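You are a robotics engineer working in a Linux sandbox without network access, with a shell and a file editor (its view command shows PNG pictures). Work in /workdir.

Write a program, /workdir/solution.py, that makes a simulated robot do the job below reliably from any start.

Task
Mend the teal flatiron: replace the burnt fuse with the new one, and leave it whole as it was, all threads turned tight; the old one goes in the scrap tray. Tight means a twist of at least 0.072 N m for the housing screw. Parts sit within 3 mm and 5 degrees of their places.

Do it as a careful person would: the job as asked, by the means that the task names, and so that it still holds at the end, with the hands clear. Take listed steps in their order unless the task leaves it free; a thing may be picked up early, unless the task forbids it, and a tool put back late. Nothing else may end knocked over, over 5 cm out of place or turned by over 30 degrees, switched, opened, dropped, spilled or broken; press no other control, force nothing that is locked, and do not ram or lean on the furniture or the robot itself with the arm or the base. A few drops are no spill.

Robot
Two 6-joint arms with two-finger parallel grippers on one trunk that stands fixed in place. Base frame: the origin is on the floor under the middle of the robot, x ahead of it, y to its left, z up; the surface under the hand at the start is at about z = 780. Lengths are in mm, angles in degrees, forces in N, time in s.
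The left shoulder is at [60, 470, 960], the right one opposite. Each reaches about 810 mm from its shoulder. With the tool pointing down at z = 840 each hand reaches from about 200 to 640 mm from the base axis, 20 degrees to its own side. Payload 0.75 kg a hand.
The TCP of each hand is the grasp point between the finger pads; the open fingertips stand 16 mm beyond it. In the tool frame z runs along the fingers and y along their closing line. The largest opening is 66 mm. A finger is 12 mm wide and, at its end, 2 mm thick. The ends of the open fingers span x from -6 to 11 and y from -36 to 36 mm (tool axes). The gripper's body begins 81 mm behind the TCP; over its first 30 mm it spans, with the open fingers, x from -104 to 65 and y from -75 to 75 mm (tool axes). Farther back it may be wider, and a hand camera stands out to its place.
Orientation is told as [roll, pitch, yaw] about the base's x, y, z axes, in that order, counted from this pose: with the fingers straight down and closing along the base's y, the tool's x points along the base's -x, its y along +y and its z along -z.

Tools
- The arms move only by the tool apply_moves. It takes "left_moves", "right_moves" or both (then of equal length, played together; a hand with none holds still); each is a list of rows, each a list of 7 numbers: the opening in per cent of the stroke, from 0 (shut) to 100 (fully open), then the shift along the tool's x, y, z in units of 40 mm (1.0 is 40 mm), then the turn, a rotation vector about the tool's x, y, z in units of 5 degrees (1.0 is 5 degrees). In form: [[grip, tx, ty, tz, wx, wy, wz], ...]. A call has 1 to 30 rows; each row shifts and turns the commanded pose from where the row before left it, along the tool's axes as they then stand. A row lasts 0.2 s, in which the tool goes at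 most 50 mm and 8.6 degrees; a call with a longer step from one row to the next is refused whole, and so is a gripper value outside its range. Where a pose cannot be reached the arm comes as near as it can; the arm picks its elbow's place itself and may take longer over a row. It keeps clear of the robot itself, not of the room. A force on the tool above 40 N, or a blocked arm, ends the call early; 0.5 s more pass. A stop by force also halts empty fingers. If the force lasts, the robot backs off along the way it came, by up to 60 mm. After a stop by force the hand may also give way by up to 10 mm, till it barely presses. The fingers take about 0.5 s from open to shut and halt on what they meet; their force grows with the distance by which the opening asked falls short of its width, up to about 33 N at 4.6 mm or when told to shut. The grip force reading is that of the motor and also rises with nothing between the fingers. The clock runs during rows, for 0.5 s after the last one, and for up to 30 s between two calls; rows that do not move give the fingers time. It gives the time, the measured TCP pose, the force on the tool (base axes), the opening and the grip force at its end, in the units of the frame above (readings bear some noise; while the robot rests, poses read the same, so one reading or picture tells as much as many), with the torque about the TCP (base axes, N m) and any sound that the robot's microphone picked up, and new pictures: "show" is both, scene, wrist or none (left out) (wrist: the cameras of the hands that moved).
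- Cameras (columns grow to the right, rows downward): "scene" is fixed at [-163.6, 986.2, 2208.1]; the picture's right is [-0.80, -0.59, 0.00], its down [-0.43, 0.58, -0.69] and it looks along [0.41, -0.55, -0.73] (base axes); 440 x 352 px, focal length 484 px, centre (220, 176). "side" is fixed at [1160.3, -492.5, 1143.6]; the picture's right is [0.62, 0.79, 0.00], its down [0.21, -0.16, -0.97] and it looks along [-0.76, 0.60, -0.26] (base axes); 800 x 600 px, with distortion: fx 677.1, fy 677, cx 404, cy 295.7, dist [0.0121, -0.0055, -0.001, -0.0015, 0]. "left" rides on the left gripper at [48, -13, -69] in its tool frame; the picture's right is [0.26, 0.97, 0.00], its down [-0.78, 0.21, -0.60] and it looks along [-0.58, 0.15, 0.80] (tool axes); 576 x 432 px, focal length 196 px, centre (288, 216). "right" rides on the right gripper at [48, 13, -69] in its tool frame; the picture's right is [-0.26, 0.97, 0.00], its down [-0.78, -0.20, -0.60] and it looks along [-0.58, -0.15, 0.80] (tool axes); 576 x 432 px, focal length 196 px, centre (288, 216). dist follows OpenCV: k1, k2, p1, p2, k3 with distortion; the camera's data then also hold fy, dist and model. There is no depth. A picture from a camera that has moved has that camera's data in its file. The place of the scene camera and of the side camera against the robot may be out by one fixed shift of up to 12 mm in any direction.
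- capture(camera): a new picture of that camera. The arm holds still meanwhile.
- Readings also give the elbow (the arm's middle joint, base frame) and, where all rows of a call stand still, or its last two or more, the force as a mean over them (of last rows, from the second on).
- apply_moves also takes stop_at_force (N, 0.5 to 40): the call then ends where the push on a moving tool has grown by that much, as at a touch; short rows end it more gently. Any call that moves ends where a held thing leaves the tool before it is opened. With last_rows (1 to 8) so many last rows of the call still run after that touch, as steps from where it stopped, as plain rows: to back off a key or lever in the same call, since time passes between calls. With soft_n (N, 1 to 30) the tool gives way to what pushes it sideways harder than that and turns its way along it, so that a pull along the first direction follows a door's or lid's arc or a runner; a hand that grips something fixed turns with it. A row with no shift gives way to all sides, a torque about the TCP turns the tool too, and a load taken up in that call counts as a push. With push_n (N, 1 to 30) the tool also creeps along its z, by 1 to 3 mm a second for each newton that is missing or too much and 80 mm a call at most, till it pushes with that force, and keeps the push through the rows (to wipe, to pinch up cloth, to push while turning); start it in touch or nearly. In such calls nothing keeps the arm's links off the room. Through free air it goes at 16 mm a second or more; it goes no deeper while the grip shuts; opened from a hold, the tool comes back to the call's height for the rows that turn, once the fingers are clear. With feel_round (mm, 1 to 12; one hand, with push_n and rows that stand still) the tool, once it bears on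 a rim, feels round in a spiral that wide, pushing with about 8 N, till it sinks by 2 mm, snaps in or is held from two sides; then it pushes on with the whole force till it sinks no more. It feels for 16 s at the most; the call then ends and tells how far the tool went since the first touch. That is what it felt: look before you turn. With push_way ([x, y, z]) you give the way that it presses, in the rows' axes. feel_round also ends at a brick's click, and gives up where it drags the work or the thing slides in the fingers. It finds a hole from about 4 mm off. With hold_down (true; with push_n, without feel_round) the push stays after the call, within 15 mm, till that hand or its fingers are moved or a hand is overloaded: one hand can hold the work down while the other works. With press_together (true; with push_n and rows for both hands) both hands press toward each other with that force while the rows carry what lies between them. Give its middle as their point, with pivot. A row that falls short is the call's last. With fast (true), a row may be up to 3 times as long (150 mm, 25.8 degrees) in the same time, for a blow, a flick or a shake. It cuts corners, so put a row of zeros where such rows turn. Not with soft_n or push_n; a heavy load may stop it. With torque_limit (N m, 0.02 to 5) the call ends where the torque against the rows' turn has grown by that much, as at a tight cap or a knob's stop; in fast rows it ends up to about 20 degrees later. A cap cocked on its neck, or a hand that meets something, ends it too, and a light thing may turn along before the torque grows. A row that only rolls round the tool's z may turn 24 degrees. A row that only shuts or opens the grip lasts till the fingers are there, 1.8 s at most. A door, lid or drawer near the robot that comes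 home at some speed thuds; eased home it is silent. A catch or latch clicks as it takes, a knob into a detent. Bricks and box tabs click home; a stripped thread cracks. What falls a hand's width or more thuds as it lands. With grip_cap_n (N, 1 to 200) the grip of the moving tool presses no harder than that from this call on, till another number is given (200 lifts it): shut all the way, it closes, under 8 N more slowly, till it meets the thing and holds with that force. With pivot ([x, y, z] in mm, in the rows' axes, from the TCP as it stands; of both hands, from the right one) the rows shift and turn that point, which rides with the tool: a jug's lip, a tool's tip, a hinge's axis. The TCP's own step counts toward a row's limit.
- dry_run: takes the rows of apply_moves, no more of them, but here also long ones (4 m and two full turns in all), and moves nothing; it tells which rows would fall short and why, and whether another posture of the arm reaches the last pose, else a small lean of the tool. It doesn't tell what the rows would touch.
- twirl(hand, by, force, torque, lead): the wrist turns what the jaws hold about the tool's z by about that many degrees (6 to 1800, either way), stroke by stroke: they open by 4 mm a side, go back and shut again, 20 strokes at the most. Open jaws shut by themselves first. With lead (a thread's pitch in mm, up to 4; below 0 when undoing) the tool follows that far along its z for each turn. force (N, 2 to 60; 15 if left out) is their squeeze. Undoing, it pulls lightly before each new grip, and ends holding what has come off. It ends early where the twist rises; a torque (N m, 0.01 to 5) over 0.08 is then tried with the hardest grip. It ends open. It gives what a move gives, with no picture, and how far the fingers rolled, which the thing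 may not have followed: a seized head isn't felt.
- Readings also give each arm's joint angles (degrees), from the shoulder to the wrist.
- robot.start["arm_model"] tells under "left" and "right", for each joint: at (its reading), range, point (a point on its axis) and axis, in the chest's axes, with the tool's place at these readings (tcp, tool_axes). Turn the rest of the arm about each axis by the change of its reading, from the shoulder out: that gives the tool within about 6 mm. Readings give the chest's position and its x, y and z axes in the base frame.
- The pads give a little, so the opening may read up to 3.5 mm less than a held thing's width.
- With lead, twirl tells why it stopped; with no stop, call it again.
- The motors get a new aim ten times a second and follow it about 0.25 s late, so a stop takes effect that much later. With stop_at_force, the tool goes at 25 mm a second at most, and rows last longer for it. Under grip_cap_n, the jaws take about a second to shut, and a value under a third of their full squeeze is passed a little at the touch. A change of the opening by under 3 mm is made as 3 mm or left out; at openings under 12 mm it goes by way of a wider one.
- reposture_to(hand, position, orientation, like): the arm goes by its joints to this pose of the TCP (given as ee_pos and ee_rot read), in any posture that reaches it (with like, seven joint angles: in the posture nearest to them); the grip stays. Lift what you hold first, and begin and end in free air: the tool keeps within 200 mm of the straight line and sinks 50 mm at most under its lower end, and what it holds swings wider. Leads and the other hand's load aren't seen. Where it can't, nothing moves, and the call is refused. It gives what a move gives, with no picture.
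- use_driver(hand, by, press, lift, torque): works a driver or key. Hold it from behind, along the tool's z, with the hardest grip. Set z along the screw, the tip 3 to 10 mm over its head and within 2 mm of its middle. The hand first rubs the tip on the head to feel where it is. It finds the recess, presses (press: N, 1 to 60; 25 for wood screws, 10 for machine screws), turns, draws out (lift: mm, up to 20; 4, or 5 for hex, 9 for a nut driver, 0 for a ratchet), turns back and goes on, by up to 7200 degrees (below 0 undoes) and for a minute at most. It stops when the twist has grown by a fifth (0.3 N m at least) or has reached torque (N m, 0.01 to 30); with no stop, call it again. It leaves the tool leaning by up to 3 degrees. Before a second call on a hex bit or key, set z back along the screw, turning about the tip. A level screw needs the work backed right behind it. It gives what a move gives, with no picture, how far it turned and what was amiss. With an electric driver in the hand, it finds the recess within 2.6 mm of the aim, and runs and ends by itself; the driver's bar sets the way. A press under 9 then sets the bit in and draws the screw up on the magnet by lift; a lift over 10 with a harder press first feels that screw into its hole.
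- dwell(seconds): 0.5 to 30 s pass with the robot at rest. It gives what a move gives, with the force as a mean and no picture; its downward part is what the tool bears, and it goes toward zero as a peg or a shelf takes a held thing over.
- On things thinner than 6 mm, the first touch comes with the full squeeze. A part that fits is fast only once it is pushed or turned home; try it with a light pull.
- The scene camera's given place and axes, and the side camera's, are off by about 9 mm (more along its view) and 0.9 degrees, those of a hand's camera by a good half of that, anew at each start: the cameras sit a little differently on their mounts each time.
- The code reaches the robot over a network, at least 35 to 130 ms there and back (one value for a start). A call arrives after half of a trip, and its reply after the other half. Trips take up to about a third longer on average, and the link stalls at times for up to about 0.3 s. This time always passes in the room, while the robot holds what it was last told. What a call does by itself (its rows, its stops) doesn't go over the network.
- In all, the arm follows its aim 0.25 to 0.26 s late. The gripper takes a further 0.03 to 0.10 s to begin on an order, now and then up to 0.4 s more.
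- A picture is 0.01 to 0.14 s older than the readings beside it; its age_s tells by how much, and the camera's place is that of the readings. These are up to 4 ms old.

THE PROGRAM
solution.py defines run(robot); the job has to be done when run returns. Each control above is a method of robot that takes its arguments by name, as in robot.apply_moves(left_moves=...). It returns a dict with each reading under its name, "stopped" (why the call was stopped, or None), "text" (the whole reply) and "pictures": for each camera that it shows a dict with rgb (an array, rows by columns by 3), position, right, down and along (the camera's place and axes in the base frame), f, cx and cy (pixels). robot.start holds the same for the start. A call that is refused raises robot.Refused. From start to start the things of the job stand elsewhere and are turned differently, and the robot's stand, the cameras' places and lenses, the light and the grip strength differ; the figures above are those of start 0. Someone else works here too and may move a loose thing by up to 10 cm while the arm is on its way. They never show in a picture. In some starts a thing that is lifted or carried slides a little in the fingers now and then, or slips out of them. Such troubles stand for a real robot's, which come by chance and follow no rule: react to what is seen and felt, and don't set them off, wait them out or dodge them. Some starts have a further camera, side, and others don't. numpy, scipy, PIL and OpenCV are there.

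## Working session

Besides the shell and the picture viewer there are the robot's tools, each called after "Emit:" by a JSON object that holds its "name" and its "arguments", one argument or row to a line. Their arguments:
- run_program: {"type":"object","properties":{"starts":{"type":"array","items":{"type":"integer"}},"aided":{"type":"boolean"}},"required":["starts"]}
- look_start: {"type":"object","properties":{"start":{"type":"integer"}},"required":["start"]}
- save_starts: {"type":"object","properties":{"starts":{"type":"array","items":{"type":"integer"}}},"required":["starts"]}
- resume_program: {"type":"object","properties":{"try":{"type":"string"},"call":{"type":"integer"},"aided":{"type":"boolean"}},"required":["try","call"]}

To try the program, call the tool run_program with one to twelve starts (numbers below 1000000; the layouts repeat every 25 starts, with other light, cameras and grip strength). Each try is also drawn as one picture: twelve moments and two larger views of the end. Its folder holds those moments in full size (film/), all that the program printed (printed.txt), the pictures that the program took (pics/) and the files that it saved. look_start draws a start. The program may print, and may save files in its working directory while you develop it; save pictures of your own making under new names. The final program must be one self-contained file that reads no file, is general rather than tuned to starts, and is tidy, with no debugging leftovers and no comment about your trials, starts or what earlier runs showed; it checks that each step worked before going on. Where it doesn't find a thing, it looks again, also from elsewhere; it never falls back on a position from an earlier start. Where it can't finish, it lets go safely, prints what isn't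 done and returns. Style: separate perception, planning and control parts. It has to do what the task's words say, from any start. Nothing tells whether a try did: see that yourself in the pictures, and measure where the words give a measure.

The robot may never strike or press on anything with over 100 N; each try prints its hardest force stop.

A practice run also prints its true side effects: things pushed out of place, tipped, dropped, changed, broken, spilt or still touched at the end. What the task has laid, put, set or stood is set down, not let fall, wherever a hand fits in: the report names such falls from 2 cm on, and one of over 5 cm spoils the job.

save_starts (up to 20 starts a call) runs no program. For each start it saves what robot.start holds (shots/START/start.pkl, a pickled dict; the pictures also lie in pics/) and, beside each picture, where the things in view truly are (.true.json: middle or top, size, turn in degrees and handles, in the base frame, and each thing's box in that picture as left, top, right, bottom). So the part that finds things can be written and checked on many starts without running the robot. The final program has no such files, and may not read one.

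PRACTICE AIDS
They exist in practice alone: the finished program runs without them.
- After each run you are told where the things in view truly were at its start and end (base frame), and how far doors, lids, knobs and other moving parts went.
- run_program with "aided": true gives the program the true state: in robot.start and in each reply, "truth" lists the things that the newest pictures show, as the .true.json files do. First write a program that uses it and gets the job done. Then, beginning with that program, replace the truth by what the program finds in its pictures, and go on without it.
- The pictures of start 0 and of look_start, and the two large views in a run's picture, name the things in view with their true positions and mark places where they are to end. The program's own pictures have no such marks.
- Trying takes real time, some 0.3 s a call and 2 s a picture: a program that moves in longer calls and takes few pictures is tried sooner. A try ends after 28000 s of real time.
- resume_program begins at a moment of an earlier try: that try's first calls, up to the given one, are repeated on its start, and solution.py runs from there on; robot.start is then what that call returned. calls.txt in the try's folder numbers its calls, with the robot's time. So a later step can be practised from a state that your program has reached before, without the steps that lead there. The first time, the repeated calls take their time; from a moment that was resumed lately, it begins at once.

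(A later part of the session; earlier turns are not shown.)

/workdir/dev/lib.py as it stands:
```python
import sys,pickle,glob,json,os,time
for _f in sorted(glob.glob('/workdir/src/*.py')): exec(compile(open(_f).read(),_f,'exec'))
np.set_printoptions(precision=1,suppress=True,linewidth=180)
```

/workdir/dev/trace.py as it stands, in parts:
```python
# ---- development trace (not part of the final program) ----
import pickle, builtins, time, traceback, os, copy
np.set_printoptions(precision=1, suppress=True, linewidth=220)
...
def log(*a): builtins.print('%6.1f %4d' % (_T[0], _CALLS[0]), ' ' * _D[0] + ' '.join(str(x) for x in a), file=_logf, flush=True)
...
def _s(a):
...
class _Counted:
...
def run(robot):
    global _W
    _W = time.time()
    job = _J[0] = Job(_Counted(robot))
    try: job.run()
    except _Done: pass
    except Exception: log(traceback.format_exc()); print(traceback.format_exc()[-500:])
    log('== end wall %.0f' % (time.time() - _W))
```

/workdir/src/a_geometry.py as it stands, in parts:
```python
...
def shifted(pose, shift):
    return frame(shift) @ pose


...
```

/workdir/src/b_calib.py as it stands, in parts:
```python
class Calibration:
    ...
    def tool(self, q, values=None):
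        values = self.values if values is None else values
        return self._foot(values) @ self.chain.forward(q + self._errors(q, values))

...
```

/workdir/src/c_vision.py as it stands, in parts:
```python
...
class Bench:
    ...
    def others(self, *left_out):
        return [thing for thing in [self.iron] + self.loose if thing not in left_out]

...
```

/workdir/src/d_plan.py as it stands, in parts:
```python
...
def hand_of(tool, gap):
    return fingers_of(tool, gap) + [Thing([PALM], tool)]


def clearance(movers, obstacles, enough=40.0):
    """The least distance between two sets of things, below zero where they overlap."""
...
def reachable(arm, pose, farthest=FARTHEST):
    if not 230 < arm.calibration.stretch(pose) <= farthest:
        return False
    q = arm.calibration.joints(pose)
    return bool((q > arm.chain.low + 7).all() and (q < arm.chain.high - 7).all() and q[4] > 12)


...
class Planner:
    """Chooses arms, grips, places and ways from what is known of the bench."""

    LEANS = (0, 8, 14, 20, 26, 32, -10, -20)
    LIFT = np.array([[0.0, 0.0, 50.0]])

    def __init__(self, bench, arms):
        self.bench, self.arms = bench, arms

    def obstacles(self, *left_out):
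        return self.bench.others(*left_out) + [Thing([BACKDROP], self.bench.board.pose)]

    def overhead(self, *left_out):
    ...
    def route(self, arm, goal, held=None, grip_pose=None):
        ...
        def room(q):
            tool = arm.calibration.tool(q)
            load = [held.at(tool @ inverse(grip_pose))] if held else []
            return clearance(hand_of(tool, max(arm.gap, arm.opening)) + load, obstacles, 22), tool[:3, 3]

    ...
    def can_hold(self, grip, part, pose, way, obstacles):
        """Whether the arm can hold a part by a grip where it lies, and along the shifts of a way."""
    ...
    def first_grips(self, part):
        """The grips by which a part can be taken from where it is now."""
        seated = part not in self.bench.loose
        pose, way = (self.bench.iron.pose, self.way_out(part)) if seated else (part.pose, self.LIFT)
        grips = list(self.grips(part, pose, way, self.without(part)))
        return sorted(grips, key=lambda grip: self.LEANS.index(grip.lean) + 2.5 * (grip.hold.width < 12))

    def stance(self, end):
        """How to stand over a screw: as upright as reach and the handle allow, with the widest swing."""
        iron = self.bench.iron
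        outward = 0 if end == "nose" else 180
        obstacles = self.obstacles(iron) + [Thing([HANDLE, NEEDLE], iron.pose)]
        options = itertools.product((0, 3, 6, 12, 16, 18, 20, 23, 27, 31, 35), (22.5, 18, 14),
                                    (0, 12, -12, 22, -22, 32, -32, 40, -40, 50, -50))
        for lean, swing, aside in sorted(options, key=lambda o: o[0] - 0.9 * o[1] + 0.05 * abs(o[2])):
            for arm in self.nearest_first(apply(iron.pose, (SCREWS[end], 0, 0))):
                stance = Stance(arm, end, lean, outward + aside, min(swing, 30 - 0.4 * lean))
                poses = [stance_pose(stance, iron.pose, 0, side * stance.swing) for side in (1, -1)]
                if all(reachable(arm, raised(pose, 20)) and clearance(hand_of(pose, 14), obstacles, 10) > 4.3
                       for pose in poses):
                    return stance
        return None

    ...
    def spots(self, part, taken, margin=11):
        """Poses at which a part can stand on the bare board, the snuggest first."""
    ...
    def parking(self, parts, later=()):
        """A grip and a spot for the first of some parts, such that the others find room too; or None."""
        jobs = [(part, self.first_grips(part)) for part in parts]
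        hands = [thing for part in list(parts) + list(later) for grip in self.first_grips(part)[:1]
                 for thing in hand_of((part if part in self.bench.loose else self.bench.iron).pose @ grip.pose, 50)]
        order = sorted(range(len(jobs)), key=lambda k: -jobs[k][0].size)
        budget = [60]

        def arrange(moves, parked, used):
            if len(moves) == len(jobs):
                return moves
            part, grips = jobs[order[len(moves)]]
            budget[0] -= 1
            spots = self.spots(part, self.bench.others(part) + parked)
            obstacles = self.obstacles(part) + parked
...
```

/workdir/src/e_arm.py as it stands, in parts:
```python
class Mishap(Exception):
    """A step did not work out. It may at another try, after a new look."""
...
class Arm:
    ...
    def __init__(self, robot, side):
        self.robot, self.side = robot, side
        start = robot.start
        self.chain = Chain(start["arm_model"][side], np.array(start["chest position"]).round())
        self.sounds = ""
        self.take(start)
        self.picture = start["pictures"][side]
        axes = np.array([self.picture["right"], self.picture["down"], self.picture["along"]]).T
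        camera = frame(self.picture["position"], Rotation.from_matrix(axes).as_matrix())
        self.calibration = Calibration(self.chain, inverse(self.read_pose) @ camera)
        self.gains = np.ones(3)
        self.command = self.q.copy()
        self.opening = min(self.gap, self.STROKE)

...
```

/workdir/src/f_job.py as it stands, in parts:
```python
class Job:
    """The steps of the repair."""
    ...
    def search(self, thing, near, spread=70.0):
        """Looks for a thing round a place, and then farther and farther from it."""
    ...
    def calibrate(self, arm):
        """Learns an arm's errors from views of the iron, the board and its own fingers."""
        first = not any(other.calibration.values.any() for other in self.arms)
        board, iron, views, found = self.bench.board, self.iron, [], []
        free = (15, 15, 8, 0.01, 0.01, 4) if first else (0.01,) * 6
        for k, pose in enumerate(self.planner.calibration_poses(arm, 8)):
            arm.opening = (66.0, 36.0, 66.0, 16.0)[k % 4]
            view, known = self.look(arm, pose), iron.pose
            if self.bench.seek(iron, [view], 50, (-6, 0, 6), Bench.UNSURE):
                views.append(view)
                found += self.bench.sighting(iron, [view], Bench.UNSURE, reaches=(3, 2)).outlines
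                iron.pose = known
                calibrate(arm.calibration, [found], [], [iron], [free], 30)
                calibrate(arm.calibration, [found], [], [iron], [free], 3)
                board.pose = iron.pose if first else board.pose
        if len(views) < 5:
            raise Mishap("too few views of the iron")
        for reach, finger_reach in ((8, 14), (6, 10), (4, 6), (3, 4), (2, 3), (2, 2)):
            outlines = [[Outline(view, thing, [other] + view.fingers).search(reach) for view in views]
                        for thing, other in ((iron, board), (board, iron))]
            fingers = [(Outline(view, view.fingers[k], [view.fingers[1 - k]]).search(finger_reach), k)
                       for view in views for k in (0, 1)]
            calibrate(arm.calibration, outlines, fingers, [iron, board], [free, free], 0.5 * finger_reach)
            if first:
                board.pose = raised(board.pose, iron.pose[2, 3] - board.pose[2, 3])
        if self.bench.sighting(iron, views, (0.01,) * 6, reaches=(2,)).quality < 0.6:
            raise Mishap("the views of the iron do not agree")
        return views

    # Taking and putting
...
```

```bash
cd /workdir; cat dev/plans.py dev/mk2.sh dev/build.sh; grep -n "parking\|\*\*" mock/8/log.txt | head; cat dev/rv.py
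```

```text
"""planner only: python3 dev/plans.py starts... -> v/plans.png"""
import sys,os
os.environ['OMP_NUM_THREADS']='1'; os.environ['OPENBLAS_NUM_THREADS']='1'
starts=[int(a) for a in sys.argv[1:]]; src=open('/workdir/dev/mock.py').read().split('M=Mock()')[0]; ims=[]
for n in starts:
    sys.argv=['',str(n)]; exec(src); M=Mock(); J=_J[0]=Job(_Counted(M)); B=J.bench; Pn=J.planner; t0=time.time()
    J.iron.pose=B.board.pose=M.iron.copy(); J.tray.pose=M.tray.pose; heel,housing,tank,skirt,old,new,needle=J.parts.values(); new.pose=M.parts['new fuse'].pose
    B.loose=[J.tray,new]; B.map.bare[:]=True; B.map.bare[[0,-1]]=B.map.bare[:,[0,-1]]=True
    for t in [J.iron,*B.loose,*M.extra]: B.map.bare&=~B.map.covered(t,6)
    out=[]; seq=[heel,housing,tank,skirt]; G=lambda g:'%s%d%s'%(g.arm.side[0].upper(),g.lean,'s' if g.hold.width<12 else '')
    def off(part): part.pose=J.iron.pose; J.iron.shapes=[s for s in J.iron.shapes if s not in part.shapes]; B.loose.append(part)
    for k,part in enumerate(seq):
        if k==1:
            for e in SCREWS: s=Pn.stance(e); out.append(e+' '+(s and '%s l%d t%d s%.0f'%(s.arm.side[0].upper(),s.lean,s.toward,s.swing) or 'NONE'))
            g=Pn.first_grips(needle); out.append('needle '+(G(g[0]) if g else 'NONE'))
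            J.iron.shapes=[LOOSE_NEEDLE if s is NEEDLE else s for s in J.iron.shapes if s not in HEADS.values()]; housing.shapes=[HOUSING,LOOSE_NEEDLE]
        m=Pn.parking(seq[k:],[old,new])
        if not m: out.append(part.name+' NONE'); break
        out.append(part.name[:4]+' '+G(m.grip)); off(part); part.pose=m.pose
    else:
        floor=J.tray.pose[2,3]+TRAY_FLOOR
        for part,goals,way in((old,[B.laid(old,J.tray.place,heading(J.tray.pose)+y,floor) for y in range(0,360,30)],Pn.LIFT),(new,new.seats(J.iron.pose),Pn.way_out(new))):
            o=part.name
            for _ in range(3):
                m,direct=Pn.carry(part,goals,way)
                if not m: o+=' NONE'; break
                o+=' '+G(m.grip)
                if part not in B.loose: off(part)
                if not(direct and part is new): part.pose=m.pose
                if direct: break
            out.append(o)
    print(n,M.iron[:2,3].astype(int),' | '.join(out),'%.0fs'%(time.time()-t0),flush=True)
    im=np.full((150,300,3),255,np.uint8)
    for t in [B.board,*B.others(),*M.extra]:
        c=apply(inverse(M.iron)@t.pose,t.corners)[:,:2]; h=cv2.convexHull(np.int32(np.c_[150-c[:,0]/3,100+c[:,1]/3])); col=t.solids[0].colour[::-1]; cv2.fillPoly(im,[h],col)
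    cv2.putText(im,'%d %s'%(n,M.iron[:2,3].astype(int)),(5,14),0,.45,(0,0,0)); ims.append(im)
ims+=[ims[0]*0]*(-len(ims)%4); cv2.imwrite('/workdir/v/plans%d.png'%starts[0],np.vstack([np.hstack(ims[i:i+4]) for i in range(0,len(ims),4)]))
#!/bin/bash
# mock runs, two at a time; prints a digest
cd /workdir; printf '%s\n' "$@" | xargs -P2 -I{} sh -c 'timeout 900 python3 dev/mock.py {} > /tmp/m_$(echo {} | cut -d" " -f1) 2>&1'
for a in "$@"; do n=${a%% *}; echo "--- $a"; cut -c1-200 /tmp/m_$n | tail -8; grep -e '== end' -e '\*\*' -e 'MOCK [oesuj]' mock/$n/log.txt | cut -c1-230 | sed 's/np.float64//g;s/: True//g' | tail -${TAIL:-12}; done
#!/bin/bash
# build.sh [extra dev files...]: solution.py = src/*.py + extras
cd /workdir; cat src/*.py "$@" > solution.py; python3 -m py_compile solution.py && wc -l solution.py
85:  97.5   45    <parking None 
86:  97.5   45   <parking None (cpu 8.9)
87:  97.5   45  <parking None (cpu 28.3)
88:  97.5   45 <parking None (cpu 43.3)
96: 114.0   52 ** Mishap no room for the heel rest
98: 114.0   52    <parking None 
99: 114.0   52   <parking None (cpu 9.2)
100: 114.0   52  <parking None (cpu 24.4)
101: 114.0   52 <parking None (cpu 37.7)
110: 138.3   60 ** Mishap no room for the heel rest
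"""load the views of a run: V=load('054_start30'); V[k].bench is the belief just before that view"""
exec(open('/workdir/dev/lib.py').read())
sys.path.insert(0,'/workdir/dev')
def _shape(n): return HEADS[n[6:]] if n.startswith('HEADS.') else globals()[n]
class Views:
    def __init__(s,run):
        s.dir=glob.glob('/workdir/runs/'+run)[0] if not run.startswith('/') else run
        s.model,s.D=pickle.load(open(s.dir+'/views.pkl','rb'))
        s.files=[f for f in sorted(glob.glob(s.dir+'/pics/*.png'),key=lambda f:int(f.split('/')[-1].split('_')[0])) if not f.split('/')[-1].startswith('000')] or sorted(glob.glob(s.dir+'/v*.png'))
    def __len__(s): return len(s.D)
    def __getitem__(s,k):
        d=s.D[k]; c=Calibration(Chain(s.model[d['side']],np.array([0,0,960.])),d['mount']); c.values=d['values']
        raw=cv2.imread(s.files[k])[...,::-1].copy(); v=View(dict(d['pic'],rgb=raw),c,d['q'],d['gap']); v.develop(d['gains']); v.raw=raw; v.name='%s v%d'%(s.dir.split('start')[-1],k); v.d=d; v.truth=d['truth']
        B=v.bench=Bench(Thing([_shape(n) for n in d['iron'][0]],d['iron'][1],'iron')); B.board.pose=d['board']; B.loose=[Thing([_shape(n) for n in sh],p,nm) for nm,sh,p in d['loose']]
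        v.balance(B.board,B.others()); return v
    def true(s,k,name): return [t for t in s.D[k]['truth'] if name in t['name']]
load=Views
def draw(view,outlines=(),s=2,crop=None,gam=.8,label='',r=.8):
    im=cv2.resize(np.clip(view.rgb,0,255).astype(np.uint8),None,fx=s,fy=s,interpolation=cv2.INTER_CUBIC); im=(255*(im/255.)**gam).astype(np.uint8)
    for o,P in outlines:
        for a,w,e in zip(view.project(apply(P,o.points)),o.weights,o.misses(P)):
            if abs(a).max()<3000: cv2.circle(im,(int((a[0]*s-.5)*8),int((a[1]*s-.5)*8)),int(8*r),(0,255,0) if w>.3 and abs(e)<1.2 else (255,0,255),-1,cv2.LINE_AA,3)
    if crop is not None: im=im[int(crop[1]*s):int(crop[3]*s),int(crop[0]*s):int(crop[2]*s)].copy()
    cv2.putText(im,view.name+' '+label,(3,12),0,.45,(255,255,0),1,cv2.LINE_AA); return im
def show(v,thing=None,spread=Bench.LYING,**k):
    thing=thing or v.bench.iron; S=v.bench.sighting(thing,[v],spread)
    return draw(v,[(S.outlines[0],S.pose)],label='q%.2f n%d'%(S.quality,S.count),**k)
def around(v,p,w=60,h=45):
    u=np.clip(v.project(np.array(p,float)),(w,h),v.size-(w,h)).astype(int); return (u[0]-w,u[1]-h,u[0]+w,u[1]+h)
def sheet(ims,cols=2,out='/workdir/v/m.png'):
    h=max(i.shape[0] for i in ims); w=max(i.shape[1] for i in ims); ims=[np.pad(i,((0,h-i.shape[0]),(0,w-i.shape[1]),(0,0))) for i in ims]; ims+=[ims[0]*0]*(-len(ims)%cols)
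    cv2.imwrite(out,np.vstack([np.hstack(ims[i:i+cols]) for i in range(0,len(ims),cols)])[...,::-1])
```

```bash
cd /workdir; cat dev/mock.py; cat dev/sl.sh
```

```text
"""kinematic mock: python3 dev/mock.py START [until] -> mock/START/log.txt"""
import sys,os,pickle,json,glob
os.environ['OMP_NUM_THREADS']='1'; os.environ['OPENBLAS_NUM_THREADS']='1'
N=int(sys.argv[1]); os.makedirs('/workdir/mock/%d'%N,exist_ok=True); os.chdir('/workdir/mock/%d'%N)
for _f in sorted(glob.glob('/workdir/src/*.py'))+['/workdir/dev/trace.py']: exec(compile(open(_f).read(),_f,'exec'))
cv2.setNumThreads(1)
rng=np.random.default_rng(N)
EVENTS=[a for a in sys.argv[2:] if ':' in a]
_UNTIL=next((a for a in sys.argv[2:] if ':' not in a),None)
class MArm: pass
class Mock:
    class Refused(Exception): pass
    def __init__(s):
        st=pickle.load(open('/workdir/shots/%d/start.pkl'%(N%25),'rb')); s.t=0
        T={}
        for c in ('scene','left','right','side'):
            f='/workdir/shots/%d/pics/000_%s.true.json'%(N%25,c)
            if os.path.exists(f):
                for t in json.load(open(f))['things']: T.setdefault(t['name'],t)
        X,Y,_=T['black skirt']['centre']; s.iron=frame((X,Y,792),turn([0,0,90])); s.home=s.iron.copy()
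        s.parts=iron_parts(); s.seated={k:k!='new fuse' for k in s.parts}
        def lay(th,t): return frame((t['centre'][0],t['centre'][1],792),turn([0,0,t['yaw']]))@frame(-np.r_[th.middle[:2],th.foot])
        f=s.parts['new fuse']; f.pose=lay(f,T['new fuse'])
        s.tray=Thing([TRAY],np.eye(4)); s.tray.pose=lay(s.tray,T['scrap tray'])
        s.extra=[Thing([Shape(Solid((40,40,44),box((-100,0),16,(0,31))),Solid(STEEL,box((0,100),3,(5,11))))],np.eye(4)),Thing([Shape(Solid(BROWN,box((-30,30),18,(0,8))))],np.eye(4))]
        s.extra[0].pose=lay(s.extra[0],T.get('cross screwdriver',{'centre':(X-55,Y-280),'yaw':-90})); s.extra[1].pose=lay(s.extra[1],{'centre':(X+130,Y-198),'yaw':90})
        s.table=Thing([Shape(Solid((40,45,65),box((-900,900),(-600,400),(-30,-12))))],s.home)
        s.out={'rear':0.0,'nose':0.0}; s.held=None; s.arms={}; s.sounds=[]; s.needle_in=True; s.worst={}
        for side in('left','right'):
            a=MArm(); a.side=side; a.chain=Chain(st['arm_model'][side],np.array([0,0,960.]))
            a.q=a.chain.joints_of(st[side+'_joint angles']); a.cmd=a.chain.forward(a.q); p=a.pic=st['pictures'][side]
            cam=frame(p['position'],Rotation.from_matrix(np.array([p['right'],p['down'],p['along']]).T).as_matrix())
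            a.cal=Calibration(a.chain,inverse(pose_of_reading(st[side+'_ee_pos'],st[side+'_ee_rot']))@cam); a.cal.values=rng.normal(size=21)*Calibration.SPREAD*.7
            a.gap=a.opening=66.; a.fz=0; a.on=None; a.free=a.q.copy(); s.arms[side]=a
        s.start=dict(st); s.start.update(s.reply())
    def reply(s,stopped=None):
        r={'stopped':stopped,'time_s':round(s.t,1),'text':''.join('heard: %s\n'%x for x in s.sounds)}; s.sounds=[]
        for k,a in s.arms.items():
            p=a.chain.forward(a.q); j=np.zeros(7); j[Chain.USED]=a.q*a.chain.signs
            r.update({k+'_ee_pos':p[:3,3].round(1).tolist(),k+'_ee_rot':Rotation.from_matrix(p[:3,:3]@TOOL_DOWN).as_euler('xyz',degrees=True).round(1).tolist(),k+'_joint angles':j.round(1).tolist(),
                k+'_force':(rng.normal(size=3)*.6+(0,0,a.fz)).round(1).tolist(),k+'_ft_torque':[0,0,0],k+'_finger_gap':round(a.gap,1),k+'_finger_force':0.})
        return r
    def body(s):
        return Thing([SOLEPLATE]+[p.shapes[0] for k,p in s.parts.items() if s.seated[k] and (k!='needle' or s.seated['housing'])],s.iron)
    def things(s):
        h=s.parts['housing']; top=s.iron if s.seated['housing'] else h.pose
        return [s.body(),s.tray,*s.extra]+[p for k,p in s.parts.items() if not s.seated[k]]+([] if s.seated['housing'] else [Thing([NEEDLE],top)])+[Thing([HEADS[e]],raised(top,np.clip(o/360*.8,0,5))) for e,o in s.out.items()]
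    def capture(s,camera):
        a=s.arms[camera]; v=View(a.pic,a.cal,a.q,a.gap); px=v.pixel_grid(1)
        d,c,l,o=cast(v.eye,v.rays(px),s.things()+v.fingers+[Thing([BOARD],s.home),s.table]); c=c*l[:,None]; c[o<0]=170
        im=cv2.GaussianBlur(c.reshape(576,432,3).transpose(1,0,2).astype(np.float32),(0,0),.6)*(1.05,1,.93)+rng.normal(size=(432,576,3))*2
        s.t+=.1; truth=[{'name':'soleplate','centre':apply(s.iron,(0,0,0)).round(1).tolist(),'yaw':round(heading(s.iron),1),'tilt':0}]+[{'name':k,'centre':p.place.round(1).tolist(),'yaw':round(heading(p.pose),1),'tilt':0} for k,p in s.parts.items() if not s.seated[k]]
        return {'pictures':{camera:dict(a.pic,rgb=im.clip(0,255).astype(np.uint8))},'truth':truth}
    def support(s,part,pose):
        """height of the part's origin at which it bears, and the seat if it is that"""
        for seat in part.seats(s.iron):
            d=np.linalg.norm((apply(pose,part.middle)-apply(seat,part.middle))[:2]); yaw=abs(offset(pose,seat)[5])
            if d<5 and yaw<20 or d<14 and part.size>50 and yaw<20:
                ok=(d<1.2 and yaw<(4 if part.size<50 else 1.2)) or s.inside
                s.inside=ok and pose[2,3]<seat[2,3]+part.mouth-.2
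                return (seat[2,3],seat) if ok else (seat[2,3]+part.mouth,None)
        s.inside=False
        return 792-part.foot+(TRAY_FLOOR if np.linalg.norm((apply(pose,part.middle)-s.tray.place)[:2])<45 else 0),None
    def step(s,a):
        if a.chain.stretch(a.cmd)>a.chain.upper+a.chain.fore-.2: log('MOCK unreachable command',a.chain.stretch(a.cmd))
        c=a.chain.solve(a.cmd); c[5]=a.q[5]+wrap(c[5]-a.q[5]); neg=Arm.LEADS[1].copy(); neg[1]+=Arm.SHOULDER_LOAD*np.hypot(*(a.cmd[:2,3]-a.chain.shoulder[:2]))/500
        if (c<a.chain.low).any() or (c>a.chain.high).any(): log('MOCK joint limit',c)
        n=rng.normal(size=6)*Arm.JUMP*.5; before=a.cal.tool(a.q)
        a.free=np.where(c-a.free>Arm.LEADS[0],c-Arm.LEADS[0]+abs(n),np.where(c-a.free<neg,c-neg-abs(n),a.free)); tool=a.cal.tool(a.free); depth=0
        tip=apply(inverse(s.iron)@tool,TIP_CORNERS); mid=tip.mean(0)
        if s.held and s.held[0] is a:
            _,part,g=s.held; pose=tool@g; z,seat=s.support(part,pose); depth=z-pose[2,3]
        elif s.seated['housing']:
            if any(np.hypot(mid[0]-x,mid[1])<12 for x in SCREWS.values()): depth=DECK-tip[:,2].min()
            if np.hypot(mid[0]-NEEDLE_X,mid[1])<6 and a.gap<15: depth=NEEDLE.high[2]+2*(not s.needle_in)-tip[:,2].min()
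        a.fz=1.6*max(depth,0); a.q=a.cal.joints(raised(tool,depth)) if depth>0 else a.free.copy(); tool=a.cal.tool(a.q)
        if s.held and s.held[0] is a: part.pose=tool@g
        if a.on in s.out: s.out[a.on]=np.clip(s.out[a.on]-turn_of(before[:3,:3].T@tool[:3,:3])[2]*.88,-13,6.2*360)
        if a.opening>a.gap:
            a.on=None; a.gap=a.opening
            if s.held and s.held[0] is a:
                s.held=None; z,seat=s.support(part,part.pose); log('MOCK release',part.name,'fall %.1f'%(part.pose[2,3]-z),'seated' if seat is not None else '')
                if seat is not None: s.seated[part.name]=True
                else: part.pose=frame(np.r_[part.place[:2],z+part.foot],turn([0,0,heading(part.pose)]))@frame(-np.r_[part.middle[:2],part.foot])
        elif a.opening<a.gap and a.on is None:
            a.gap=a.opening
            for e,x in SCREWS.items():
                if s.seated['housing'] and np.hypot(mid[0]-x,mid[1])<4 and tip[:,2].min()<DECK+3+s.out[e]/450 and a.opening<7.5: a.on=e; a.gap=7.5
            for k,p in s.parts.items():
                pose=s.iron if s.seated[k] else p.pose
                for h in p.holds:
                    d=apply(inverse(tool)@pose,h.touch)-(PAD_X,0,h.depth); across=abs((inverse(pose)@tool)[1,1])>.7
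                    if a.on is None and np.linalg.norm(d)<5 and a.opening<h.width and (across==(h.headings[0]==0) or k=='needle'):
                        log('MOCK grasp',k,d); a.on=k; a.gap=h.width
                        if k=='needle': s.needle_in=False; s.sounds.append('pop'); continue
                        if k=='housing' and min(s.out.values())<6.19*360: log('MOCK screws not free',s.out)
                        s.inside=s.seated[k]; s.seated[k]=False; p.pose=pose; s.held=a,p,inverse(tool)@pose@frame(rng.normal(size=3)*.3*(not s.inside))
        load=[s.held[1]] if s.held and s.held[0] is a and not s.inside else []
        obst=[t for t in s.things() if not(s.held and t is s.held[1]) and t.shapes[0] not in HEADS.values()]
        key=tuple((tool[:3,3]//8).tolist())
        if key not in s.worst:
            c=s.worst[key]=clearance(hand_of(tool,a.gap),obst,3); c2=clearance(load,[t for t in obst if t.shapes!=[NEEDLE]],3)
            if c<-2.5 or c2<-2.5 and a.fz==0: log('MOCK overlap hand %.1f load %.1f at'%(c,c2),tool[:3,3])
    def apply_moves(s,left_moves=None,right_moves=None,push_n=None,**k):
        a=s.arms['left' if left_moves else 'right']; rows=np.array(left_moves or right_moves); assert 1<=len(rows)<=30
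        for r in rows:
            assert 0<=r[0]<=100.0001 and np.linalg.norm(r[1:4])*40<=50 and np.linalg.norm(r[4:])*5<=(24 if not r[1:6].any() else 8.6),r
            a.opening=r[0]*.66; a.cmd=a.cmd@frame(r[1:4]*40,turn(r[4:]*5)); s.step(a); s.t+=.2
        if push_n and a.fz>0:
            if s.held and s.inside and s.held[1].snap and push_n>=s.held[1].snap: s.sounds.append('snap')
            if not s.held and not s.needle_in: s.needle_in=True; s.sounds.append('snap')
        s.t+=.6
        return s.reply()
    def reposture_to(s,hand,position,orientation,like):
        a=s.arms[hand]; a.cmd=pose_of_reading(position,orientation); s.step(a); s.t+=.8; return s.reply()
M=Mock(); _SAVE_PICS=True
run(M)
log('MOCK end',M.seated,M.out,'needle',M.needle_in,'old fuse from tray',M.parts['burnt fuse'].place-M.tray.place)
#!/bin/bash
# compact screw log: sl.sh run from-pattern
awk "/$2/{f=1} f" /workdir/runs/$1/log.txt | grep -v -e '<settle' -e '<sink' -e '<travel' -e '<grip' -e '<shift' | sed -e 's/\[[0-9. -]*\] e\[/e[/; s/needle[^|]*|//; s/  */ /g; s/ sd .*//; s/<strokes \(\[[^]]*\]\) \[[0-9. -]*\]/S\1/; s/soleplate/sp/; s/ t0\b//g; s/\.0\b//g; s/^ *[0-9.]* //' | cut -c1-${3:-110}
```

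```bash
cd /workdir; cat > dev/tmp.py <<'E'
import sys
sys.argv=['','8','take the heel']
exec(open('/workdir/dev/mock.py').read())
J=_J[0]; P=J.planner; heel=J.parts['heel rest']
pickle.dump(J.bench.map.bare,open('/tmp/bare8.pkl','wb'))
for r in J.bench.map.bare.T[::-2]: print(''.join('.' if x else '#' for x in r[::2]))
g=P.first_grips(heel); print([_s(x) for x in g])
sp=P.spots(heel,J.bench.others(heel)); print(len(sp))
ob=P.obstacles(heel)
for x in g[:3]:
    r=[p for p in sp if all(reachable(x.arm,shifted(p@x.pose,s)) for s in((0,0,0),(0,0,50)))]; print(len(r), sum(P.can_hold(x,heel,p,P.LIFT,ob) for p in r[::10]))
E
time python3 dev/tmp.py
```

```text
##...........................##...............................................
##.........................####...............................................
##.........................#..................................................
##.......#..##########........................................................
####........###########.......###########.....................................
#...........###########......################.................................
#...............#######.....###################...............................
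#..................####....######################.............................
#..........................########################...........................
#........####..............#########################..........................
#........######............##########################.........................
........#########..........#########################..........................
........#########..........########################...........................
........#########...........#####################.............................
.......#########.............##################...............................
.......#########.............################.................................
......#########.................##########....................................
......#########...............................................................
.........######...............................................................
...........###................................................................
..............................................................................
..................######......................................................
..................######......................................................
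..................######......................................................
..................######......................................................
..............................................................................
..............................................................................
..............................................................................
..............................................................................
..............................................................................
..............................................................................
..............................................................................
[]
6827
real	0m26.539s
user	0m24.698s
sys	0m1.804s
```

```bash
cd /workdir; python3 - <<'E'
import re
p='src/d_plan.py'; s=open(p).read()
s=s.replace("LEANS = (0, 8, 14, 20, 26, 32, -10, -20)","LEANS = (0, 8, 14, 20, 26, 32, -10, -20, 38, 45)")
s=s.replace("""            return clearance(hand_of(tool, max(arm.gap, arm.opening)) + load, obstacles, 22), tool[:3, 3]""",
"""            free = clearance(hand_of(tool, max(arm.gap, arm.opening)) + load, obstacles, 22 + arm.doubt)
            return free - arm.doubt, tool[:3, 3]""")
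s=s.replace("options = itertools.product((0, 3, 6, 12, 16, 18, 20, 23, 27, 31, 35), (22.5, 18, 14),","options = itertools.product(self.STANCES, (22.5, 18, 14),")
s=s.replace("    LIFT = np.array(","    STANCES = (0, 3, 6, 12, 16, 18, 20, 23, 27, 31, 35)\n    LIFT = np.array(")
s=s.replace("""        order = sorted(range(len(jobs)), key=lambda k: -jobs[k][0].size)
""","""        order = sorted(range(len(jobs)), key=lambda k: -jobs[k][0].size)
""")
open(p,'w').write(s)
p='src/e_arm.py'; s=open(p).read()
s=s.replace("        self.gains = np.ones(3)\n","        self.doubt = 25.0\n        self.gains = np.ones(3)\n")
open(p,'w').write(s)
p='src/f_job.py'; s=open(p).read()
s=s.replace("""            raise Mishap("the views of the iron do not agree")
""","""            raise Mishap("the views of the iron do not agree")
        arm.doubt = 0.0
""")
open(p,'w').write(s)
p='dev/trace.py'; s=open(p).read()
s=s.replace("    job = _J[0] = Job(_Counted(robot))\n","""    job = _J[0] = Job(_Counted(robot))
    m = re.search(r'start(\\d+)', os.getcwd()); job.n = int(m.group(1)) if m else int(sum(robot.start['left_ee_pos']) * 10); log('cwd', os.getcwd(), job.n)
    if job.n % 2: Planner.STANCES = (0, 12, 16, 18, 20, 23, 27, 31, 35)
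""").replace("import pickle,","import re, pickle,")
open(p,'w').write(s)
E
timeout 550 dev/mk2.sh "8 rear" "12 rear"; grep -h "stance\|parking" mock/8/log.txt mock/12/log.txt
```

```text
--- 8 rear
 134.4   73 == end wall 30
 134.4   73 MOCK end {'heel rest': False, 'housing', 'tank', 'skirt', 'burnt fuse', 'new fuse': False, 'needle'} {'rear': 0.0, 'nose': 0.0} needle True old fuse from tray [-623.8  156.  -783.9]
--- 12 rear
 141.8   79 == end wall 34
 141.8   79 MOCK end {'heel rest': False, 'housing', 'tank', 'skirt', 'burnt fuse', 'new fuse': False, 'needle'} {'rear': 0.0, 'nose': 0.0} needle True old fuse from tray [-535.8  190.  -783.9]
  97.9   45 <parking move(grip(right lean 38 w 13.5 hd 90) -> [683.4 -84.9 768.9] y92.4 t0.0) 
 101.8   47 <parking move(grip(right lean 38 w 13.5 hd 90) -> [673.5 -85.3 768.9] y92.4 t0.0) 
 101.7   50 <parking move(grip(right lean 8 w 13.5 hd 90) -> [ 280.4 -209.   782.3] y-179.6 t0.0) 
 105.8   52 <parking move(grip(right lean 8 w 13.5 hd 90) -> [ 514.2 -207.5  782.3] y0.4 t0.0) 
```

```bash
cd /workdir; cp -r src bak/02; dev/build.sh dev/trace.py
```

```text
2012 solution.py
```

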